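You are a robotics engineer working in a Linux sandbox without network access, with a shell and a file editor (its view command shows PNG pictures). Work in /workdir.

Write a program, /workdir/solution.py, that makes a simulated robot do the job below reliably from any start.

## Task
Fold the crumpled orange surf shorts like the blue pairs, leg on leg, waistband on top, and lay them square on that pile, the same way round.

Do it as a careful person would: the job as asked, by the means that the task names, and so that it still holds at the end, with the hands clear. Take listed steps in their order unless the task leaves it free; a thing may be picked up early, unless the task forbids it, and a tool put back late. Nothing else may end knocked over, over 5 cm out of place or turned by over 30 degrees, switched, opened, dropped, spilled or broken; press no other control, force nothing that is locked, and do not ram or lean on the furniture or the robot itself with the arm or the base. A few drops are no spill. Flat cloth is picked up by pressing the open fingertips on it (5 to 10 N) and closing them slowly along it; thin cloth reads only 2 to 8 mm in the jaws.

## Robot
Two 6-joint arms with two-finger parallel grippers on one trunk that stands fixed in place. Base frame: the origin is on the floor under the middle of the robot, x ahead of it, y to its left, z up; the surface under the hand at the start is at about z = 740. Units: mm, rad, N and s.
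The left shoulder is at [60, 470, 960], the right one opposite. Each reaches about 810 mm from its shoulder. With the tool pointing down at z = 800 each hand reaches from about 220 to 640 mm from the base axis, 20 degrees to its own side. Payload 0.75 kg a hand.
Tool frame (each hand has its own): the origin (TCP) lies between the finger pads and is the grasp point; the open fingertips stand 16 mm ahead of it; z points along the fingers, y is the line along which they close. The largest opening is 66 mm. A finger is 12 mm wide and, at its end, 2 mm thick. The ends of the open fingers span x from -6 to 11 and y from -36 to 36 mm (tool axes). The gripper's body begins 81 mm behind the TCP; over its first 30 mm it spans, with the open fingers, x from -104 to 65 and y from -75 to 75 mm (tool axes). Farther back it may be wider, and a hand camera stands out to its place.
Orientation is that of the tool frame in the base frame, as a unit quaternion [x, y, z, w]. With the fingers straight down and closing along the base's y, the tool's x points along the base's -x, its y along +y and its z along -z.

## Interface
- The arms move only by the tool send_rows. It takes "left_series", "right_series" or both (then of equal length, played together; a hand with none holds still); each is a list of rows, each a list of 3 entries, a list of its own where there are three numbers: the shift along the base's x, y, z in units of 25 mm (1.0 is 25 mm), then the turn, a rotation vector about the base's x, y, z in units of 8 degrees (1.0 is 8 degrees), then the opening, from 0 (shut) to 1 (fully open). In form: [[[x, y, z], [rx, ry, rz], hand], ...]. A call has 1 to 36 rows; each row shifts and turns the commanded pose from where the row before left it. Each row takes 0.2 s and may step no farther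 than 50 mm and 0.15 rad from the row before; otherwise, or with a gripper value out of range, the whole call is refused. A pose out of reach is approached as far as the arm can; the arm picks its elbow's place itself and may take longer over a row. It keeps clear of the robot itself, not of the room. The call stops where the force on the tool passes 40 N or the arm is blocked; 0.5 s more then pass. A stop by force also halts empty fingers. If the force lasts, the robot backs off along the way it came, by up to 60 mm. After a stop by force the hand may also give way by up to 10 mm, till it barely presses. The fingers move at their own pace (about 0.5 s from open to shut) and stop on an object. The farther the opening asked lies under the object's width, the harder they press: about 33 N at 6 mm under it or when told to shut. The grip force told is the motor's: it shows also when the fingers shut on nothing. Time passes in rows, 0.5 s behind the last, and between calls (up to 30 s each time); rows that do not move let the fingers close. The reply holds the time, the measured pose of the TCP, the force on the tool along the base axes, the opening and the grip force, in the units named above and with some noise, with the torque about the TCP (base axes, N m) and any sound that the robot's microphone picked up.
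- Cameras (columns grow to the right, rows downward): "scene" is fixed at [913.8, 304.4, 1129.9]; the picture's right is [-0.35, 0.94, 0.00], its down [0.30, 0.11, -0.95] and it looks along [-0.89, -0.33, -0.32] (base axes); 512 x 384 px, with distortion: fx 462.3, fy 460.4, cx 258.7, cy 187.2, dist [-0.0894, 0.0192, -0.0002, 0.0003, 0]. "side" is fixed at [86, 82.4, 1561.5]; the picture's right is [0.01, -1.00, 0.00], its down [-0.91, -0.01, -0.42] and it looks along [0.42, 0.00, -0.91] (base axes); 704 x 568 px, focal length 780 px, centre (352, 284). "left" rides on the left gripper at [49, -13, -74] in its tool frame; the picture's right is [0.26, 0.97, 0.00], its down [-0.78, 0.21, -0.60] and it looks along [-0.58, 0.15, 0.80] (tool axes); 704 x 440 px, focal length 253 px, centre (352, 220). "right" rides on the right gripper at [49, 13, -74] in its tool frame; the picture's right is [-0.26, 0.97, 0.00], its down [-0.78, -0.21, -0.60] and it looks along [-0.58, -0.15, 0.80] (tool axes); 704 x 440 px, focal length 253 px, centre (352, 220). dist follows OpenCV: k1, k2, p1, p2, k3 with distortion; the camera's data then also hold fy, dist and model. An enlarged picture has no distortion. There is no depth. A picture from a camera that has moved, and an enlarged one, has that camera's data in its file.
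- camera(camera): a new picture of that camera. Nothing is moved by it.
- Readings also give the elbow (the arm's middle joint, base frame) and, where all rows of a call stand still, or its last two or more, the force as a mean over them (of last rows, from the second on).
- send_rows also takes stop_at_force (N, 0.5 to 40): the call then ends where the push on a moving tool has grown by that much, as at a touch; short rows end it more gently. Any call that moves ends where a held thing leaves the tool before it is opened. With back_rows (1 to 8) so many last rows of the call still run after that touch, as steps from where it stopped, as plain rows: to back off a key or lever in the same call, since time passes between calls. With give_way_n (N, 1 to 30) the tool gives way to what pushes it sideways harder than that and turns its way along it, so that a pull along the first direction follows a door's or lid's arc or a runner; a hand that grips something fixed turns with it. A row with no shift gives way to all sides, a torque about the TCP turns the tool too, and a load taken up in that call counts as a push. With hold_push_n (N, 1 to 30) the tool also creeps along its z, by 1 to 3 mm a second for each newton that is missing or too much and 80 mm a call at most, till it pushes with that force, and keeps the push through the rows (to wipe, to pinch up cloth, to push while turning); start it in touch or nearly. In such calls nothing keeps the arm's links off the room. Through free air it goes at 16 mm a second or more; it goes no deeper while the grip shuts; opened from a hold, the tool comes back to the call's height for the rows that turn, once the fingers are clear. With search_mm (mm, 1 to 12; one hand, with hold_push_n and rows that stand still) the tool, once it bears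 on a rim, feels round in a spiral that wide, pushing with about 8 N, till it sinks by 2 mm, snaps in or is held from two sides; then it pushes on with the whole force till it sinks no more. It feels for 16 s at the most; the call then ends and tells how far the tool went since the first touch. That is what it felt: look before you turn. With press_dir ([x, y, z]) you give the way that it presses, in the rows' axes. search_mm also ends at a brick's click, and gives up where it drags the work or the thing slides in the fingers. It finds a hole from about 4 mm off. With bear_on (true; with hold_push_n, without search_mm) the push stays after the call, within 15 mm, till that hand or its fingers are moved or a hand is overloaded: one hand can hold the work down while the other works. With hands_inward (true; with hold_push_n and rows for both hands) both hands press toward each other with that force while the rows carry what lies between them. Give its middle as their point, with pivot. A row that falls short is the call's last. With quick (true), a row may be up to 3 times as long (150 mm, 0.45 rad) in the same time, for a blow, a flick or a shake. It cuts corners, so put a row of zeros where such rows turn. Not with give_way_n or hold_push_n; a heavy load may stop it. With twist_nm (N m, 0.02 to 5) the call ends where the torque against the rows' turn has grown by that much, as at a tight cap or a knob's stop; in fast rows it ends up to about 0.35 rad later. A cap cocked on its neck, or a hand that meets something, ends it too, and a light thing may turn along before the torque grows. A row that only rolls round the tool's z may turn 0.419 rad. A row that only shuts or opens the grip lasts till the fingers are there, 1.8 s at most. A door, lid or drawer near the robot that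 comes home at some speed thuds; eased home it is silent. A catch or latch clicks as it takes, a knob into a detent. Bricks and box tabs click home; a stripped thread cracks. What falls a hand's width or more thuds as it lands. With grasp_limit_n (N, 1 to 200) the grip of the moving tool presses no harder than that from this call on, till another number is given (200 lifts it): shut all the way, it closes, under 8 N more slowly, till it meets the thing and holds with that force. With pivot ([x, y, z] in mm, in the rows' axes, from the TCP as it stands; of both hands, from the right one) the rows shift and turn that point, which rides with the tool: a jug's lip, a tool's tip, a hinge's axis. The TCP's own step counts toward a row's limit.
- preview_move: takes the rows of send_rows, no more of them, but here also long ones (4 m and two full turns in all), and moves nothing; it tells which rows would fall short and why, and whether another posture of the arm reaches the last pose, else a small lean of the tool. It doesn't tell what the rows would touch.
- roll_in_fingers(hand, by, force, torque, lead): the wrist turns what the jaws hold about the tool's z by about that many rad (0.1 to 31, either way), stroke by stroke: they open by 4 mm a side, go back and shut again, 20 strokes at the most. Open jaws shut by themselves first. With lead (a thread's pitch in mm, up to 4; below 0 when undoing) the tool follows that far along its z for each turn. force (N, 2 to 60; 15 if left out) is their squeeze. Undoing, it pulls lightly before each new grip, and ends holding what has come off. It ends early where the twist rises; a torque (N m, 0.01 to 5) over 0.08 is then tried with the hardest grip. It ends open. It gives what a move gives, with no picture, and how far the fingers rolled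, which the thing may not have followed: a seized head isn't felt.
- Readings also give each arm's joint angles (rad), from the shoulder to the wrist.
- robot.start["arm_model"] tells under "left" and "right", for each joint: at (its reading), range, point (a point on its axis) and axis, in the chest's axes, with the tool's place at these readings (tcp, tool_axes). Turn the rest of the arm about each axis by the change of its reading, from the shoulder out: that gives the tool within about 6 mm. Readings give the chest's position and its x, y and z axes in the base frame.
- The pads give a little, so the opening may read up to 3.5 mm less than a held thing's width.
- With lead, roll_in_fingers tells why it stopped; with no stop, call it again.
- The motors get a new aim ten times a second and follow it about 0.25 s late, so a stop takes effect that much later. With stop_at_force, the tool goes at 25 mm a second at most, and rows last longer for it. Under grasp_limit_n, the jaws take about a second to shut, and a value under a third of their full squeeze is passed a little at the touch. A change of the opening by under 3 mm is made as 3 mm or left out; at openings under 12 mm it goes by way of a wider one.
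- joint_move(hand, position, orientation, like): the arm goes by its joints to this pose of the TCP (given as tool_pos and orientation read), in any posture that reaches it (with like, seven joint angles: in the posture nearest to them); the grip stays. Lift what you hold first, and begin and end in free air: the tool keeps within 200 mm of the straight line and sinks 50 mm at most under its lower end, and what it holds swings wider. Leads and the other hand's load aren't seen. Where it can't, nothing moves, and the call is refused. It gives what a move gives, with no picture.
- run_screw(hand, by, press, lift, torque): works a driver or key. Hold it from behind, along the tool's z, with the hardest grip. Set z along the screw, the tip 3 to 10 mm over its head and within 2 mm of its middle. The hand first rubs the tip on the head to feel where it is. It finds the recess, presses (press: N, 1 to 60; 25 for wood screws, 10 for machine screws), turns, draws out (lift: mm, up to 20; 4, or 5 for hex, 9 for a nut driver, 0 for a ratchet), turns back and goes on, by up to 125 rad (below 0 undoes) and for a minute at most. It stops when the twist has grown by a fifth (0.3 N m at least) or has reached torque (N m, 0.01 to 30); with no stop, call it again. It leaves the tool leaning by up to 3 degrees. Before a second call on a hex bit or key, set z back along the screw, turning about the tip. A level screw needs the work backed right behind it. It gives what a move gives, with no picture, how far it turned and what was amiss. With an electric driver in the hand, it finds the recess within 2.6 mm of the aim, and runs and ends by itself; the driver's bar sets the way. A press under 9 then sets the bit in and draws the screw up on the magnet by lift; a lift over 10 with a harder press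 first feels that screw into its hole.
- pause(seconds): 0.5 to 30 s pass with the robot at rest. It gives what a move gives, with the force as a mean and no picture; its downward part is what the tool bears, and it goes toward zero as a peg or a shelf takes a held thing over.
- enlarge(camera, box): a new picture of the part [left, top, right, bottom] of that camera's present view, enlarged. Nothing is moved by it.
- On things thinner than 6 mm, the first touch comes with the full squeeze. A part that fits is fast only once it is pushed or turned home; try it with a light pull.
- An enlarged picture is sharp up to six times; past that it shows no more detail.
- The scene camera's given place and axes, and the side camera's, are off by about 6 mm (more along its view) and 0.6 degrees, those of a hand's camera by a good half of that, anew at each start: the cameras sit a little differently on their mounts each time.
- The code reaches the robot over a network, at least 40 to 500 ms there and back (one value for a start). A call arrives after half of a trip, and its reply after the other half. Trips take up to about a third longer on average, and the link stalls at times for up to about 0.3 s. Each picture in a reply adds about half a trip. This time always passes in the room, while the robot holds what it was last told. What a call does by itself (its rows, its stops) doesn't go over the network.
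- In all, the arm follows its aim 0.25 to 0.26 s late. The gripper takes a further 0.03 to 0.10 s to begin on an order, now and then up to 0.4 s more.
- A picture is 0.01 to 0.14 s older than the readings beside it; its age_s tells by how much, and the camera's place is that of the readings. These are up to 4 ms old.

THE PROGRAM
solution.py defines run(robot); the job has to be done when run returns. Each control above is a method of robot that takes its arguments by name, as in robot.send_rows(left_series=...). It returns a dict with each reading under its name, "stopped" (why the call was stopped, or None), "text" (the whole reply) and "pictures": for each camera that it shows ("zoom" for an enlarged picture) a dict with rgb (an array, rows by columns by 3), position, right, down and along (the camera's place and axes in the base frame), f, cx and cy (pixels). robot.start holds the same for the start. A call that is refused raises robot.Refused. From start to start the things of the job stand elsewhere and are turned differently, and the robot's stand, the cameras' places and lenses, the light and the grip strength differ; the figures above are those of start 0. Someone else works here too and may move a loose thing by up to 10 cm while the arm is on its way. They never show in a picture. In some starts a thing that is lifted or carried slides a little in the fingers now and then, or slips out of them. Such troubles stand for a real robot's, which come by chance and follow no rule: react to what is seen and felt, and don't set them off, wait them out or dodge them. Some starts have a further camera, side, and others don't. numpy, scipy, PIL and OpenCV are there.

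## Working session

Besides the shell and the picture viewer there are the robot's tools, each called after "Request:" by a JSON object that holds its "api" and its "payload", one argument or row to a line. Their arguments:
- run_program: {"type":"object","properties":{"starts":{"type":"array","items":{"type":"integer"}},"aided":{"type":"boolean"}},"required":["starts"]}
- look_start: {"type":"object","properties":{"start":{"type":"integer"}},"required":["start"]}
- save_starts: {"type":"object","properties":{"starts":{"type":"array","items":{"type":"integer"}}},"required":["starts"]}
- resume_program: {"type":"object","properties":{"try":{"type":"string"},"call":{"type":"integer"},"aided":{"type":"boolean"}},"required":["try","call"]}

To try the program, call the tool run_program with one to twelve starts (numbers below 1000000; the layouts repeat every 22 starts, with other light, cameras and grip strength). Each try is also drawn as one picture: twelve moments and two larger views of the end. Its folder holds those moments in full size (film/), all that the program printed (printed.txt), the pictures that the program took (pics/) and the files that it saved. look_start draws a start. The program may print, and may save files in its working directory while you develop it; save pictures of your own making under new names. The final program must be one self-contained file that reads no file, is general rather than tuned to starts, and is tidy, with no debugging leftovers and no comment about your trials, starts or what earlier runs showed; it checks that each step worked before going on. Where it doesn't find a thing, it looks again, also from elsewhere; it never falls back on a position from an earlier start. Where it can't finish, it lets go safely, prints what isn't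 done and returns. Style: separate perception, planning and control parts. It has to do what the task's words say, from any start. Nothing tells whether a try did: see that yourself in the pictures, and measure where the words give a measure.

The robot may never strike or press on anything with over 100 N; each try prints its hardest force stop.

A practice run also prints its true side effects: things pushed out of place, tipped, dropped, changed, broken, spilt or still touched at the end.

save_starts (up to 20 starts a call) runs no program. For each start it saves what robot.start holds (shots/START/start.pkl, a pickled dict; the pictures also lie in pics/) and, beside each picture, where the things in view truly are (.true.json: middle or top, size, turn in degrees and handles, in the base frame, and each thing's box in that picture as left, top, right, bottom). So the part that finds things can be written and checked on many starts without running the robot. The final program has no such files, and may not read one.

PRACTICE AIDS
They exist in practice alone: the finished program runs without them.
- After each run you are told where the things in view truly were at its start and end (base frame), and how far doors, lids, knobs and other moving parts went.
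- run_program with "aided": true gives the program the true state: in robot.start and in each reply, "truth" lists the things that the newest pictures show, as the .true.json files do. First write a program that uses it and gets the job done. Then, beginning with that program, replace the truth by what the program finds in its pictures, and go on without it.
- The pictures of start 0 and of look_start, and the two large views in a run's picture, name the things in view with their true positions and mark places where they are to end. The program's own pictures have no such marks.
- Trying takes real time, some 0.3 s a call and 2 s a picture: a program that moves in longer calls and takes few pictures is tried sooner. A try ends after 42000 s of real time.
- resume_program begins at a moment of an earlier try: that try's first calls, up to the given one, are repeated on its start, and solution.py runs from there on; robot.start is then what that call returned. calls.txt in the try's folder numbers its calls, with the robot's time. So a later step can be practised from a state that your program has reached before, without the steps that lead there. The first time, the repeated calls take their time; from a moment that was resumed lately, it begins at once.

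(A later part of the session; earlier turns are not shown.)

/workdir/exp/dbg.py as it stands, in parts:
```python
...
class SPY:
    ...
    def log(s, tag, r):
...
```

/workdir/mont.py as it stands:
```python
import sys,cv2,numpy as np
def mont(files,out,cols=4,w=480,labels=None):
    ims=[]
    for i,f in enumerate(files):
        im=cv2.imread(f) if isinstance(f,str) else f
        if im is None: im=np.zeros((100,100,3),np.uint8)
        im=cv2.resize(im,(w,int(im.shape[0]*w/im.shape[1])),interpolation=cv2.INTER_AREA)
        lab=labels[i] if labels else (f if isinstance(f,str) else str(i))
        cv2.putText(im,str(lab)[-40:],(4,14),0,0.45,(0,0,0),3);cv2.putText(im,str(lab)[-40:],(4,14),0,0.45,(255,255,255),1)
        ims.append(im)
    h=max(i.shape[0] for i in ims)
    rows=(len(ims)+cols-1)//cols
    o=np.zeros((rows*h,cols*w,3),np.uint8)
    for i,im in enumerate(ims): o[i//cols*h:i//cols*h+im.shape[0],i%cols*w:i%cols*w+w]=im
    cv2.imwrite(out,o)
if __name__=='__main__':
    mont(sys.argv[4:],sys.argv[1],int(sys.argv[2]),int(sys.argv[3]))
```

```bash
cd /workdir && tail -1 runs/032_start1/log.jsonl | python -c "
import json,sys
d=json.loads(sys.stdin.read()); print(list(d))
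for t in d['truth']: print(t)"; for d in runs/032_*; do echo "== $d"; cat $d/printed.txt | cut -c1-420 | head -1; echo; tail -1 $d/printed.txt | cut -c1-200; echo; done; for d in runs/022_*; do echo "$d: $(tr '\n' ' ' < $d/printed.txt | grep -o '| d .*' | cut -c1-560)"; done
```

```text
['stopped', 'taken', 'truth', 'tag', 'call', 'aim']
{'name': 'orange surf shorts', 'centre': [419.0, -388.0, 783.0], 'corners': [[288.0, -281.0, 784.0], [307.0, -551.0, 776.0], [493.0, -531.0, 791.0], [556.0, -249.0, 784.0]], 'top_z': 816.0, 'own_corners': [[476.0, -537.0, 773.0], [493.0, -531.0, 791.0], [584.0, -419.0, 777.0], [577.0, -420.0, 808.0]], 'lies_open': 0.31, 'neck': [556.0, -250.0, 793.0]}
== runs/032_start1
variant 3; watched -9 6 266 -16; pile err 6 5 , 7 -3 cam 1; | d 19 (-1 1 2) 4.1 shut 42.0 [4.1, 4.5]; up 43.5 [4.1, 4.5]; held 50.5 [4.0, 4.7]; dO 32 dW 15; top err 10 CH 283 554 -45; CH 277.0 559.0 lean 0 2 -1; F 4 6 16 shut 62.6 [6.5, 6.7]; up 64.3 [3.2, 6.5]; hang 66.9 [3.2, 6.3]; [ 42 -152, 46 -174, -85 -237, -93 -226, -249 -182 ] down 71.6 [3.2, 6.3];  pred 42 saw 48 C 26 99 N 211 -103 / 233 -87 6.5 h 203 248 vi

seen -12 314 -18 307 | O0 177 286, O1 194 280, W2 287 170, W3 280 171, N 262 1 top 816 t 87.4; 

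== runs/032_start13
variant 7; watched 2 -41 264 -62; pile err 8 9 , 2 -1 cam 2; drag -21 -162 moved -21 -131 turn 9 warp -14 9, -9 -2, -7 -2, 16 14, 14 -20; | d 19 (-1 2 -3) 4.6 shut 56.7 [4.6, 6.1]; up 58.2 [4.6, 5.3]; held 65.5 [4.6, 4.9]; dO 19 dW 8; top err 22 CH 338 607 -37; CH 330.0 621.0 lean 0 19 -14; F -0 1 15 shut 78.3 [8.4, 7.2]; up 80.0 [2.3, 4.6]; hang 82.7 [2.3, 4.2]; [ 39 -160, -265 -200, -185 -232, -91 -207, -262 -152 ]

seen -60 273 -75 427 | O0 93 433, O1 34 -34, W2 281 -11, W3 240 351, N 247 168 top 823 t 111.1; 

== runs/032_start14
variant 8; watched -17 2 269 -23; pile err 9 7 , 11 -4 cam 2; drag 13 -119 moved 15 -99 turn 6 warp -4 4, -2 -2, -0 1, 1 6, 5 -9; | d 19 (-3 0 -3) 4.8 shut 59.0 [4.8, 5.3]; up 60.5 [4.5, 5.3]; held 67.5 [4.5, 5.3]; dO 41 dW 9; top err 1 CH 265 540 -82; CH 256.0 539.0 lean 0 0 -0; F 2 1 16 shut 80.9 [6.4, 7.0]; up 82.6 [2.2, 6.7]; hang 85.7 [2.2, 6.4]; [ 16 -131, 19 -200, -60 -222, -53 -212, -229 -194 ] down 90.7 [2.2

seen 9 304 -14 267 | O0 140 231, O1 224 231, W2 259 176, W3 271 189, N 277 11 top 829 t 109.7; 

== runs/032_start15
variant 2; watched -12 -28 245 -44; pile err 6 4 , 7 -2 cam 2; | d 19 (2 2 4) 8.0 shut 36.2 [3.2, 7.2]; up 37.6 [3.2, 7.0]; held 44.6 [3.2, 8.0]; dO 60 dW 22; top err 25 CH 267 533 -94; CH 280.0 551.0 lean 0 0 -0; F -0 0 17 shut 56.1 [6.6, 9.0]; up 57.8 [3.6, 8.4]; hang 60.4 [3.6, 8.2]; [ 17 -102, 39 -183, -97 -231, -98 -212, -251 -160 ] down 65.3 [3.6, 8.0];  pred 42 saw 55 C 18 138 N 173 -83 / 207 -75 8.0 h 197 247

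seen -28 290 -4 280 | O0 97 224, O1 166 284, W2 274 176, W3 264 177, N 247 13 top 838 t 83.7; 

== runs/032_start19
variant 9; watched 3 21 277 -6; pile err 1 20 , 6 8 cam 3; drag 1 -118 moved 22 -107 turn 2 warp -10 1, -2 -2, -2 -3, 10 9, 4 -5; | d 19 (-4 2 -3) 6.5 shut 49.7 [6.5, 4.4]; up 51.1 [6.3, 4.2]; !58 t=58.1 stopped in row 29 (left  the held thing left the tool; the commanded pose is now the measured one; held 59.8 [0.0, 4.0]; dO 23 dW 16; top err 7 CH 355 636 -112; CH 349.0 623.0 lean 0 9 -5; PILE MOVED 70 -3 -4; F 6 2 

seen 3 309 -0 280 | O0 149 174, O1 239 122, W2 296 101, W3 325 96, N 281 -81 top 822 t 95.0; 

== runs/032_start2
variant 4; watched 5 13 277 -10; pile err 12 3 , 9 -6 cam 4; drag 0 -124 moved -5 -96 turn 7 warp -5 4, -0 -3, -1 1, 1 7, 5 -10; | d 19 (0 2 1) 4.8 shut 70.3 [4.8, 4.9]; up 72.0 [4.8, 4.9]; held 80.0 [4.5, 4.9]; dO 33 dW 10; top err -4 CH 293 569 -86; CH 278.0 556.0 lean 0 0 -0; F -3 -4 17 shut 95.3 [11.6, 7.0]; up 97.2 [10.8, 6.2]; hang 100.1 [10.1, 6.1]; [ 39 -150, 32 -186, -86 -230, -73 -225, -239 -178 ] down 106.

seen -9 290 -13 287 | O0 170 255, O1 204 250, W2 274 148, W3 277 163, N 253 -14 top 811 t 126.4; 

== runs/032_start20
variant 10; watched -17 9 275 -12; pile err -0 5 , 1 -1 cam 1; drag 13 -193 moved 20 -178 turn 4 warp -5 3, -2 -1, 1 -0, 4 2, 1 -5; | d 19 (-0 1 1) 4.3 shut 51.3 [4.3, 4.7]; up 52.7 [4.3, 4.7]; held 59.5 [4.0, 4.7]; dO 30 dW 16; top err 1 CH 280 553 -49; CH 275.0 552.0 lean 0 0 -0; F 1 -0 15 shut 71.9 [3.6, 8.6]; up 73.5 [3.6, 7.9]; hang 76.2 [3.6, 7.9]; [ 22 -143, 37 -180, -74 -234, -84 -223, -246 -178 ] down 81.1 [

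seen -22 296 -23 289 | O0 158 226, O1 200 255, W2 267 166, W3 270 158, N 249 -18 top 815 t 96.8; 

== runs/032_start21
variant 11; watched -34 21 247 -10; pile err 15 10 , 12 -6 cam 3; drag 0 -86 moved 3 -70 turn 5 warp -5 2, -2 1, 2 -0, 4 2, 1 -4; | d 19 (1 2 -1) 4.0 shut 52.5 [4.0, 4.0]; up 53.9 [4.0, 4.0]; held 60.7 [3.6, 4.0]; dO 26 dW 15; top err -7 CH 270 539 -66; CH 276.0 562.0 lean 0 0 -0; F 2 1 13 shut 72.3 [6.8, 6.8]; up 74.0 [5.4, 4.3]; hang 76.6 [5.4, 4.3]; [ 38 -133, 2 -193, -114 -239, -98 -239, -270 -186 ] down 81.5 [5.

seen -26 306 -24 320 | O0 142 281, O1 201 243, W2 272 150, W3 279 169, N 251 -7 top 813 t 98.5; 

== runs/032_start4
variant 5; watched -17 27 263 14; pile err -6 2 , -1 5 cam 5; drag -23 -74 moved -12 -54 turn 4 warp -6 5, -0 -2, -0 -2, 6 4, 2 -5; | d 19 (-0 3 -8) 7.0 shut 61.1 [7.0, 5.2]; up 62.7 [6.8, 4.5]; held 70.3 [5.8, 4.5]; dO 165 dW 82; 

variant 5; watched -17 27 263 14; pile err -6 2 , -1 5 cam 5; drag -23 -74 moved -12 -54 turn 4 warp -6 5, -0 -2, -0 -2, 6 4, 2 -5; | d 19 (-0 3 -8) 7.0 shut 61.1 [7.0, 5.2]; up 62.7 [6.8, 4.5]; held 

== runs/032_start6
variant 1; watched 12 -15 298 -28; pile err -12 10 , 1 10 cam 5; | d 19 (-7 1 -4) 4.5 shut 58.3 [4.5, 3.8]; up 59.9 [4.5, 3.8]; held 67.3 [3.8, 3.8]; dO 28 dW 8; top err -0 CH 250 530 -40; CH 241.0 528.0 lean 0 0 -0; !72 t=81.6 left hand out of reach,  row 3 (row 3: the arm would meet the robot's body; short by 4.0 mm and 0.0 ; !73 t=83.1 left hand out of reach,  row 1 (row 1: the arm would meet the robot's body; sho

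TypeError: unsupported operand type(s) for -: 'NoneType' and 'float'

== runs/032_start7
variant 0; watched -19 -22 238 -41; pile err 9 2 , 7 -6 cam 3; | d 19 (-5 -0 -4) 4.8 shut 51.4 [4.8, 8.5]; up 53.4 [4.8, 5.3]; held 60.7 [4.5, 5.3]; dO 28 dW 43; top err 0 CH 244 485 -69; CH 244.0 503.0 lean 0 0 -0; F 0 0 18 shut 73.6 [3.4, 7.7]; up 75.3 [3.3, 7.6]; hang 78.3 [3.3, 7.3]; [ 36 -173, 23 -207, -67 -223, -46 -218, -217 -186 ] down 83.5 [3.3, 7.0];  pred 42 saw 47 C 32 126 N 211 -65 / 251 -59 7.0 h 183 24

seen -1 286 -21 247 | O0 186 241, O1 227 220, W2 258 162, W3 262 181, N 275 1 top 823 t 101.2; 

== runs/032_start9
variant 6; watched -1 2 264 -26; pile err 1 20 , 6 5 cam 5; drag -1 -93 moved 15 -81 turn 3 warp -9 4, -1 -3, -2 -4, 9 8, 3 -5; | d 19 (2 2 6) 3.8 shut 55.9 [3.8, 3.8]; up 57.4 [3.8, 3.8]; held 64.9 [3.4, 3.8]; dO 28 dW 21; top err 7 CH 282 553 -35; CH 280.0 562.0 lean 0 5 -4; F -1 0 15 shut 79.0 [3.6, 7.6]; up 80.8 [3.4, 7.1]; hang 83.5 [3.4, 7.1]; [ 42 -144, 25 -193, -111 -238, -118 -238, -272 -181 ] down 88.8 [3.4

seen -37 297 -16 348 | O0 146 300, O1 193 277, W2 257 143, W3 263 148, N 204 -16 top 819 t 106.6; 

runs/022_start0: | d 19 (0 1 1) 4.2 shut 45.9 [4.2, 4.8]; held 53.7 [3.8, 4.2]; <half 50> dO 18 dW 19; top err 13 CH 303 570 -65; CH 292.0 562.0 lean 0 5 -4; F -4 -1 15 shut 66.7 [6.6, 8.3]; up 68.4 [3.4, 7.7]; hang 71.2 [3.4, 7.4]; [ 286 -295, 296 -328, 186 -341, 167 -391, 13 -344 z 808 788 ]  down 76.2 [3.4, 7.4]; 7.4 [ 272 219, 296 234, 316 135, 312 129, 255 -36 z 752 753 ]   seen 6 299 12 307 | O0 204 271, O1 218 299, W2 268 208, W3 260 197, N 265 27 top 822 t 91.3; 
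runs/022_start10: | d 19 (3 1 7) 4.0 shut 47.6 [4.0, 6.4]; held 55.5 [3.6, 6.0]; <half 45> dO 25 dW 20; top err 13 CH 282 548 -82; CH 284.0 554.0 lean 0 0 -0; F 0 1 16 shut 70.7 [4.0, 10.6]; up 72.7 [3.8, 6.8]; hang 75.5 [3.8, 6.8]; [ 299 -274, 290 -287, 177 -336, 160 -378, 9 -339 z 832 794 ]  down 80.6 [3.6, 6.8]; 6.6 [ 259 246, 283 219, 312 121, 330 112, 256 -40 z 770 754 ]   seen 3 308 -2 296 | O0 176 286, O1 215 273, W2 278 191, W3 283 180, N 269 16 top 815 t 96.9; 
runs/022_start11: | d 19 (1 -1 2) 6.5 shut 38.8 [6.5, 4.6]; held 46.5 [2.7, 1.9]; <half 48> dO 200 dW 61; 
runs/022_start12: | d 19 (3 1 6) 3.5 shut 45.0 [3.5, 6.2]; held 52.5 [3.2, 6.0]; <half 45> dO 18 dW 21; top err -1 CH 277 545 -93; CH 270.0 549.0 lean 0 0 -0; F -3 -4 15 shut 66.2 [8.5, 6.9]; up 67.9 [6.9, 6.4]; hang 70.9 [7.1, 6.2]; [ 304 -289, 304 -323, 162 -331, 162 -379, 10 -355 z 828 793 ]  down 76.0 [6.9, 6.2]; 6.2 [ 258 222, 280 238, 313 118, 335 114, 274 -46 z 770 761 ]   seen 23 320 -6 296 | O0 179 262, O1 202 284, W2 284 182, W3 285 180, N 284 14 top 815 t 91.6; 
runs/022_start15: | d 19 (3 1 5) 7.0 shut 36.1 [3.4, 6.2]; held 43.7 [3.2, 5.2]; <half 44> dO 16 dW 22; top err 17 CH 276 549 -72; CH 286.0 575.0 lean 0 6 -5; F -2 -3 17 shut 55.3 [4.0, 4.2]; up 56.9 [3.4, 3.6]; hang 59.5 [3.4, 3.6]; [ 279 -276, 103 -197, 121 -347, 144 -391, -8 -326 z 804 773 ]  down 64.0 [3.4, 3.6]; 3.6 [ 270 191, 144 -8, 271 -92, 290 71, 193 -83 z 787 742 ]   seen 1 271 -117 265 | O0 200 236, O1 144 -8, W2 272 -92, W3 258 123, N 210 -52 top 822 t 78.3; 
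runs/022_start17: | d 19 (1 1 -1) 7.4 shut 61.5 [7.4, 8.7]; held 69.6 [5.0, 3.7]; <half 56> dO 30 dW 11; top err -2 CH 318 602 -53; CH 298.0 580.0 lean 0 8 -6; F -7 -3 12 shut 84.9 [7.8, 8.4]; up 86.8 [3.7, 7.8]; hang 89.7 [3.7, 7.4]; [ 283 -185, 303 -212, 127 -266, 136 -301, -15 -255 z 817 810 ]  down 95.0 [3.7, 7.1]; 6.8 [ 262 201, 267 208, 304 52, 292 64, 198 -78 z 774 797 ]   seen -36 285 -38 279 | O0 194 238, O1 196 249, W2 279 111, W3 263 120, N 223 -43 top 817 t 111.6; 
runs/022_start18: | d 19 (-2 -1 0) 4.3 shut 59.1 [4.3, 4.3]; held 66.8 [4.3, 3.9]; <half 56> dO 38 dW 3; top err 11 CH 283 557 -67; CH 273.0 548.0 lean 0 0 -0; F -0 2 19 shut 81.4 [4.3, 6.6]; up 83.8 [4.3, 3.9]; hang 86.6 [3.9, 3.5]; [ 263 -311, 220 -306, 118 -330, 153 -373, -14 -389 z 815 748 ]  down 91.9 [3.5, 3.5]; 3.5 [ 243 188, 301 47, 268 -14, 278 80, 181 -74 z 777 751 ]   seen -29 298 -56 272 | O0 174 235, O1 284 119, W2 259 48, W3 240 139, N 195 -38 top 811 t 107.7; 
runs/022_start3: | d 19 (2 2 1) 5.3 shut 36.1 [5.3, 7.6]; held 43.6 [5.0, 2.2]; <half 46> dO 24 dW 16; top err 2 CH 306 582 -68; CH 294.0 579.0 lean 0 8 -6; F -6 -2 19 shut 55.3 [7.8, 10.4]; up 57.4 [3.4, 7.0]; hang 60.0 [3.4, 7.0]; [ 303 -251, 309 -287, 165 -292, 162 -344, 4 -295 z 802 792 ]  down 64.6 [3.4, 6.7]; 6.7 [ 255 217, 272 225, 313 89, 306 97, 245 -61 z 773 784 ]   seen -9 294 -26 284 | O0 174 260, O1 188 276, W2 272 159, W3 259 162, N 255 -12 top 818 t 78.5; 
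runs/022_start5: | d 19 (-2 0 -0) 4.6 shut 47.8 [4.6, 8.1]; held 55.4 [4.1, 4.1]; <half 51> dO 42 dW 10; top err 9 CH 280 550 -79; CH 275.0 549.0 lean 0 0 -0; F -6 -1 16 shut 69.5 [9.6, 9.6]; up 71.2 [7.2, 8.4]; hang 73.9 [7.2, 7.0]; [ 302 -306, 283 -299, 186 -328, 184 -372, 20 -342 z 836 780 ]  down 78.9 [4.1, 7.0]; 7.0 [ 228 245, 278 223, 298 129, 315 135, 249 -32 z 783 767 ]   seen -5 284 12 298 | O0 140 286, O1 197 281, W2 249 200, W3 259 207, N 254 29 top 819 t 94.0; 
runs/022_start6: | d 19 (-5 1 -3) 4.9 shut 56.2 [4.2, 4.2]; held 64.1 [4.2, 3.8]; <half 56> dO 45 dW 6; top err 12 CH 278 551 -57; CH 271.0 552.0 lean 0 2 -1; F 4 7 16 shut 78.3 [6.3, 6.6]; up 80.0 [2.1, 4.5]; hang 82.9 [2.1, 4.2]; [ 297 -282, 241 -293, 185 -306, 200 -356, 20 -342 z 833 747 ]  down 88.2 [2.1, 4.2]; 4.2 [ 236 222, 292 160, 286 120, 301 137, 249 -38 z 780 763 ]   seen -5 280 -16 281 | O0 154 268, O1 231 233, W2 235 187, W3 245 206, N 251 28 top 812 t 104.0; 
runs/022_start7: | d 19 (5 2 12) 3.5 shut 46.0 [3.5, 6.3]; held 53.9 [3.1, 5.7]; <half 50> dO 24 dW 25; top err 15 CH 273 543 -73; CH 281.0 560.0 lean 0 2 -1; F -2 -1 15 shut 67.5 [4.3, 8.5]; up 69.2 [4.2, 7.9]; hang 72.0 [4.2, 7.7]; [ 270 -264, 53 -200, 117 -335, 168 -398, 8 -370 z 805 764 ]  down 76.8 [3.9, 7.9]; 6.6 [ 278 168, 127 -7, 254 -121, 297 81, 205 -72 z 783 742 ]   seen 3 273 -124 263 | O0 218 209, O1 127 -6, W2 254 -120, W3 264 130, N 217 -44 top 835 t 92.1; 
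runs/022_start8: | d 19 (2 2 -0) 6.1 shut 35.8 [6.1, 6.5]; held 43.5 [3.1, 6.1]; <half 44> dO 27 dW 19; top err 2 CH 266 530 -95; CH 279.0 550.0 lean 0 0 -0; F 2 4 18 shut 55.0 [5.8, 7.8]; up 57.1 [4.1, 7.1]; hang 59.7 [4.1, 6.8]; [ 309 -259, 293 -274, 163 -328, 156 -369, 0 -324 z 834 824 ]  down 64.4 [4.1, 6.8]; 7.1 [ 259 245, 272 226, 321 97, 330 97, 259 -61 z 776 776 ]   seen 8 319 -19 295 | O0 166 288, O1 185 275, W2 287 171, W3 279 167, N 271 -1 top 815 t 78.3; 
```

```bash
cd /workdir && cat > hb.py <<'EOF'
"""hb.py RUN starts: right camera before the hem pinch and after the first lift"""
import sys
from tools import *
ims=[];labs=[]
for s in sys.argv[2:]:
    R=f'runs/{sys.argv[1]}_start{s}'; F=sorted(glob.glob(R+'/pics/*right.png'))
    L=[json.loads(l) for l in open(R+'/log.jsonl')]; cams=[d for d in L if d['tag']=='cam right']
    F=F[-len(cams):]
    ops=[]; op=66
    for d in L:
        op=d.get('right_opening',op)
        if d['tag']=='cam right': ops.append(op)
    k=next(i for i,o in enumerate(ops) if o<20)
    for f in (F[k-1],F[k]):
        ims.append(cv2.imread(f)[0:330,130:560]); labs.append(f'{s} {f[-13:-10]} {ops[k]}')
mont(ims,'tmp/hb.png',4,430,labs)
EOF
python hb.py 032 1 7 2 13 9 14 21 15 20 6 4 19
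```

```text
(no output)
```

View /workdir/tmp/hb.png

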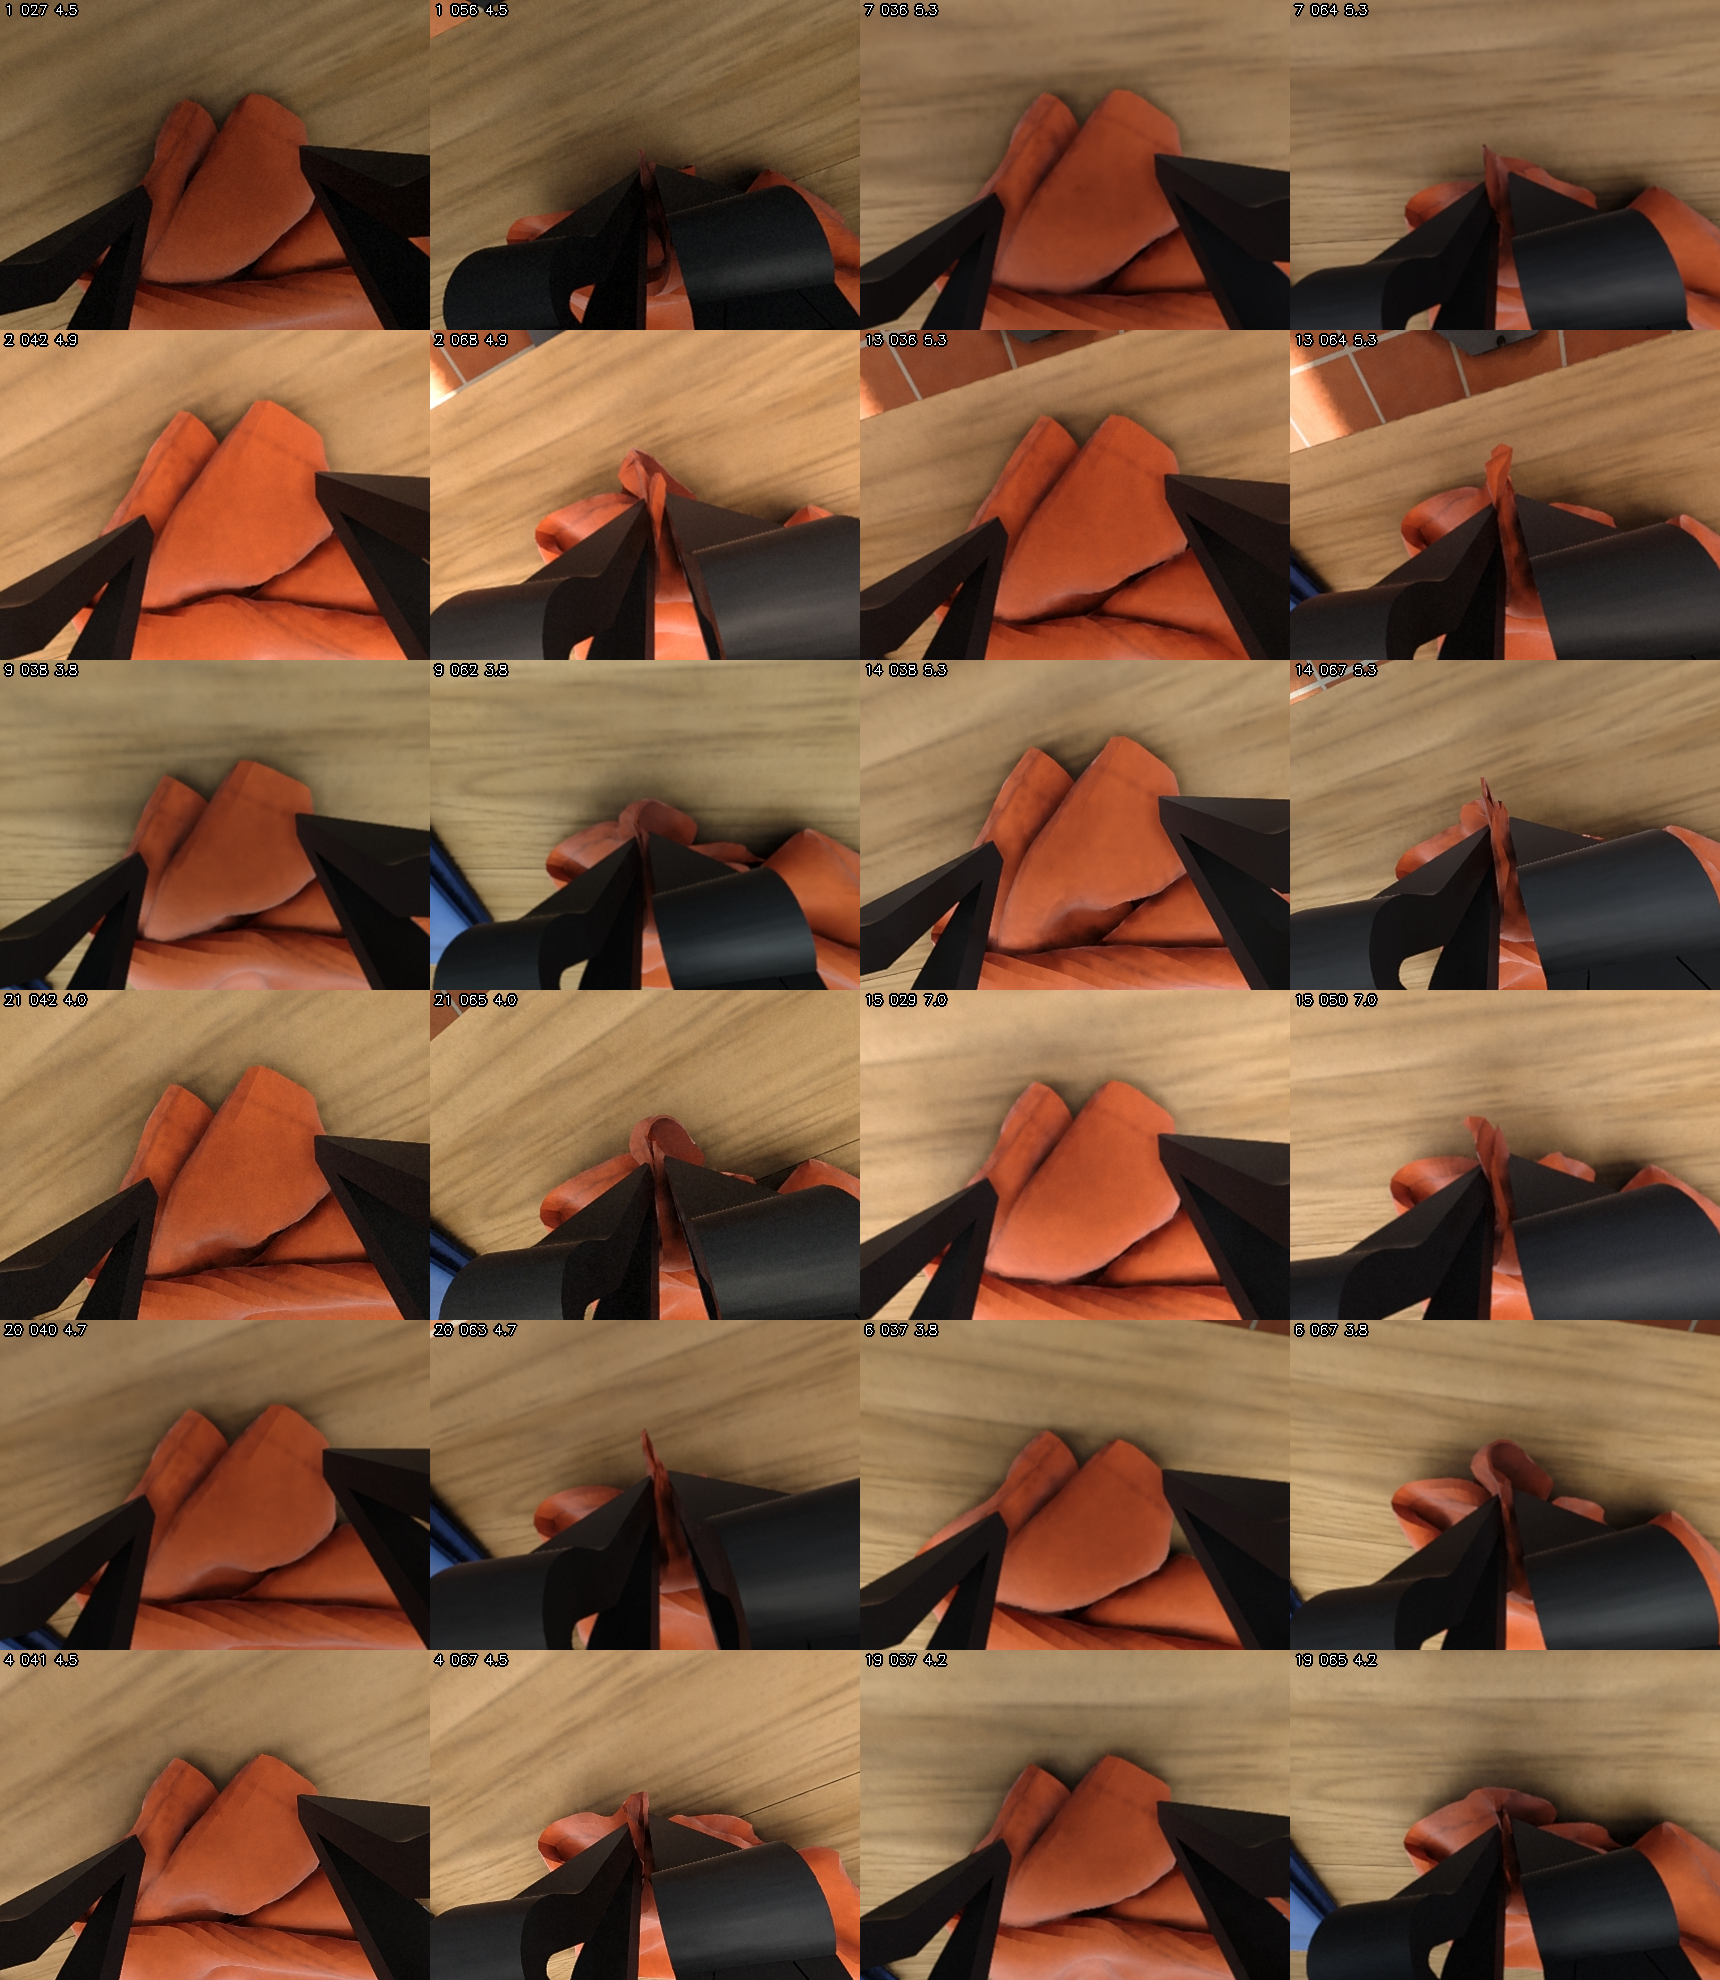

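```bash
cd /workdir && for s in 0 10 11 12 7; do echo "== $s"; grep -o 'seen.*\|^ .*' runs/018_start$s/printed.txt | cut -c1-230; done; grep -A3 "def variant_values" runs/018_start0/solution.py | cut -c1-400; awk '/def tug\(/{p=1} /^def /{if(p){exit}} p' runs/018_start0/solution.py | cut -c1-250; cat runs/032_start1/calls.txt | cut -c1-150 | head -100 | awk 'NR%4==0'; df -h /workdir | tail -1; nproc
```

```text
== 0
seen -39 262 -33 283 | O0 68 207, O1 179 217, W2 244 114, W3 237 131, N 187 -39 top 826 t 81.7; no O; 
  W 234 99 grip 3.7 3.5 seen -26 287 -5 285 | O0 69 207, O1 179 217, W2 257 170, W3 262 186, N 249 12 top 820 t 105.2; 
  N 258 37 grip 7.4 7.5 seen -25 290 -6 285 | O0 69 207, O1 179 217, W2 259 171, W3 265 187, N 259 11 top 819 t 117.7; 
== 10
seen -47 240 -32 281 | O0 74 215, O1 188 166, W2 198 131, W3 233 128, N 187 -24 top 827 t 84.7; 
  O 176 187 grip 6.0 2.8 seen -29 274 33 302 | O0 75 219, O1 202 281, W2 229 226, W3 251 222, N 233 61 top 834 t 99.3; 
  M 243 137 grip 4.0 4.0 seen -20 299 23 302 | O0 75 219, O1 202 282, W2 233 226, W3 287 184, N 241 36 top 829 t 113.4; 
== 11
seen -39 274 -40 282 | O0 83 222, O1 158 196, W2 239 117, W3 248 102, N 188 -43 top 823 t 71.8; 
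  O 155 223 grip 4.6 3.4 seen -8 306 11 329 | O0 96 234, O1 191 268, W2 264 188, W3 276 184, N 221 19 top 830 t 84.1; 
  W 274 161 grip 3.8 3.8 seen -11 313 14 328 | O0 96 234, O1 191 268, W2 265 184, W3 278 182, N 235 22 top 830 t 96.1; 
  N 249 47 grip 9.1 8.4 seen -16 323 5 329 | O0 96 234, O1 191 268, W2 271 189, W3 288 174, N 255 11 top 822 t 107.9; 
== 12
seen -31 262 -28 279 | O0 107 194, O1 164 175, W2 209 155, W3 243 137, N 203 -27 top 827 t 81.5; 
  O 177 218 grip 6.4 2.1 seen -13 276 7 303 | O0 116 194, O1 170 253, W2 211 232, W3 240 225, N 246 54 top 825 t 95.3; 
  W 249 200 grip 7.6 2.1 seen -12 278 6 298 | O0 116 194, O1 170 253, W2 210 232, W3 255 202, N 248 42 top 825 t 108.8; 
  N 253 65 grip 5.1 2.8 seen -12 284 7 297 | O0 116 194, O1 170 253, W2 213 232, W3 260 194, N 261 42 top 818 t 122.1; 
== 7
seen -39 256 -33 274 | O0 121 221, O1 214 168, W2 199 124, W3 242 138, N 211 -17 top 821 t 84.7; 
  O 194 181 grip 2.6 2.5 seen -20 292 4 305 | O0 123 223, O1 203 290, W2 201 244, W3 231 280, N 266 124 top 824 t 98.5; 
  W 243 244 grip 5.5 2.8 seen -14 303 4 299 | O0 123 223, O1 203 292, W2 204 244, W3 264 234, N 276 102 top 823 t 111.9; 
  N 284 122 grip 4.7 2.6 seen -15 289 3 295 | O0 123 223, O1 206 289, W2 223 224, W3 280 187, N 278 48 top 826 t 125.4; 
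def variant_values(k):
    return dict(neck=([3, 9][k % 2], [14, 20][k // 2 % 2], [24, 28, 26][k // 4]), lvl=26, rake=(0, 14), u=240, span=[415, 430, 445][k % 3], d=[52, 40, 28][(k + k // 3) % 3], drag=(415, 100, 737), tz=763,
                tugs=[[('W', .85, 158), ('N', .15, 28)], [('M', .5, 93)]][(k + k // 2) % 2])

    def tug(s, name, guess, facing, goal, swing=0):
        a = s.arms
        def grasp(p):
            n = heading(facing); pose = Pose(RIGHT, at_height(p - 14 * n, V['tz']), facing + 90, opening=.7).level()
            def correct(view):
                if name == 'O': rim = rim_near(view, orange, at_height(guess, 783), 45); seen = None if rim is None else farthest(rim, facing)
                else: seen = edge_point(view, at_height(p, 783), facing)
                NOTE['tug'] = seen; return None if seen is None else grasp(seen)
            return Grasp(pose, slanted(pose), -12 * n, correct)
        G = a.close_in([grasp(guess)])
        if G is None: print('no', name, end='; '); return
        a.pinch(G); print('\n ', name, I(s.pile.measure(NOTE['tug'])), 'grip', a.opening(RIGHT), end=' '); p = a.aim[RIGHT]
        q = p.but(tip=at_height(goal - 24 * heading(facing + swing), 783), yaw=p.yaw + swing); n = int(flat_distance(p.tip, q.tip) / 15) + 2
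        a.move((2, p.but(tip=at_height(p.tip, 800))), (n, q.moved(17 * UP)), (2, q)); print(a.opening(RIGHT), end=' ')
        a.move((2, q.moved(5 * heading(facing + swing), opening=.45)), (2, q.moved(25 * heading(facing + swing) + 50 * UP, opening=.45))); a.move((1, s.over), quick=True); s.packet()
    def correct(s):
        T = lambda: [np.array(q) for q in DBG['spy'].tr['own_corners'] + [DBG['spy'].tr['neck']]]; P = s.pile; t = P.turn
        o = max(T()[:2], key=lambda q: q @ heading(-55)); s.tug('O', o, t - 55, P.place(195, 305, 0))
        for name, share, across in V['tugs']:
            c = T(); w = (c[2] + c[3]) / 2; n = c[4]; skew = wrap(angle_of(n - w) - 90 - t)
            s.tug(name, n + share * (w - n), t + skew, P.place(276, across, 0), -skew)

4 3.3 s send_rows
8 6.1 s send_rows
12 9.4 s send_rows
16 11.4 s camera
20 13.8 s camera
24 17.5 s camera
28 21.6 s send_rows
32 25.1 s send_rows
36 28.2 s camera
40 32.3 s send_rows
44 36.7 s send_rows
48 43.5 s send_rows
52 53.7 s send_rows
56 57.2 s camera
60 59.0 s camera
64 67.0 s camera
68 76.1 s send_rows
72 80.8 s send_rows
76 83.3 s send_rows
80 87.5 s camera
/dev/vda        252G  2.3G   79G   3% /
2
```

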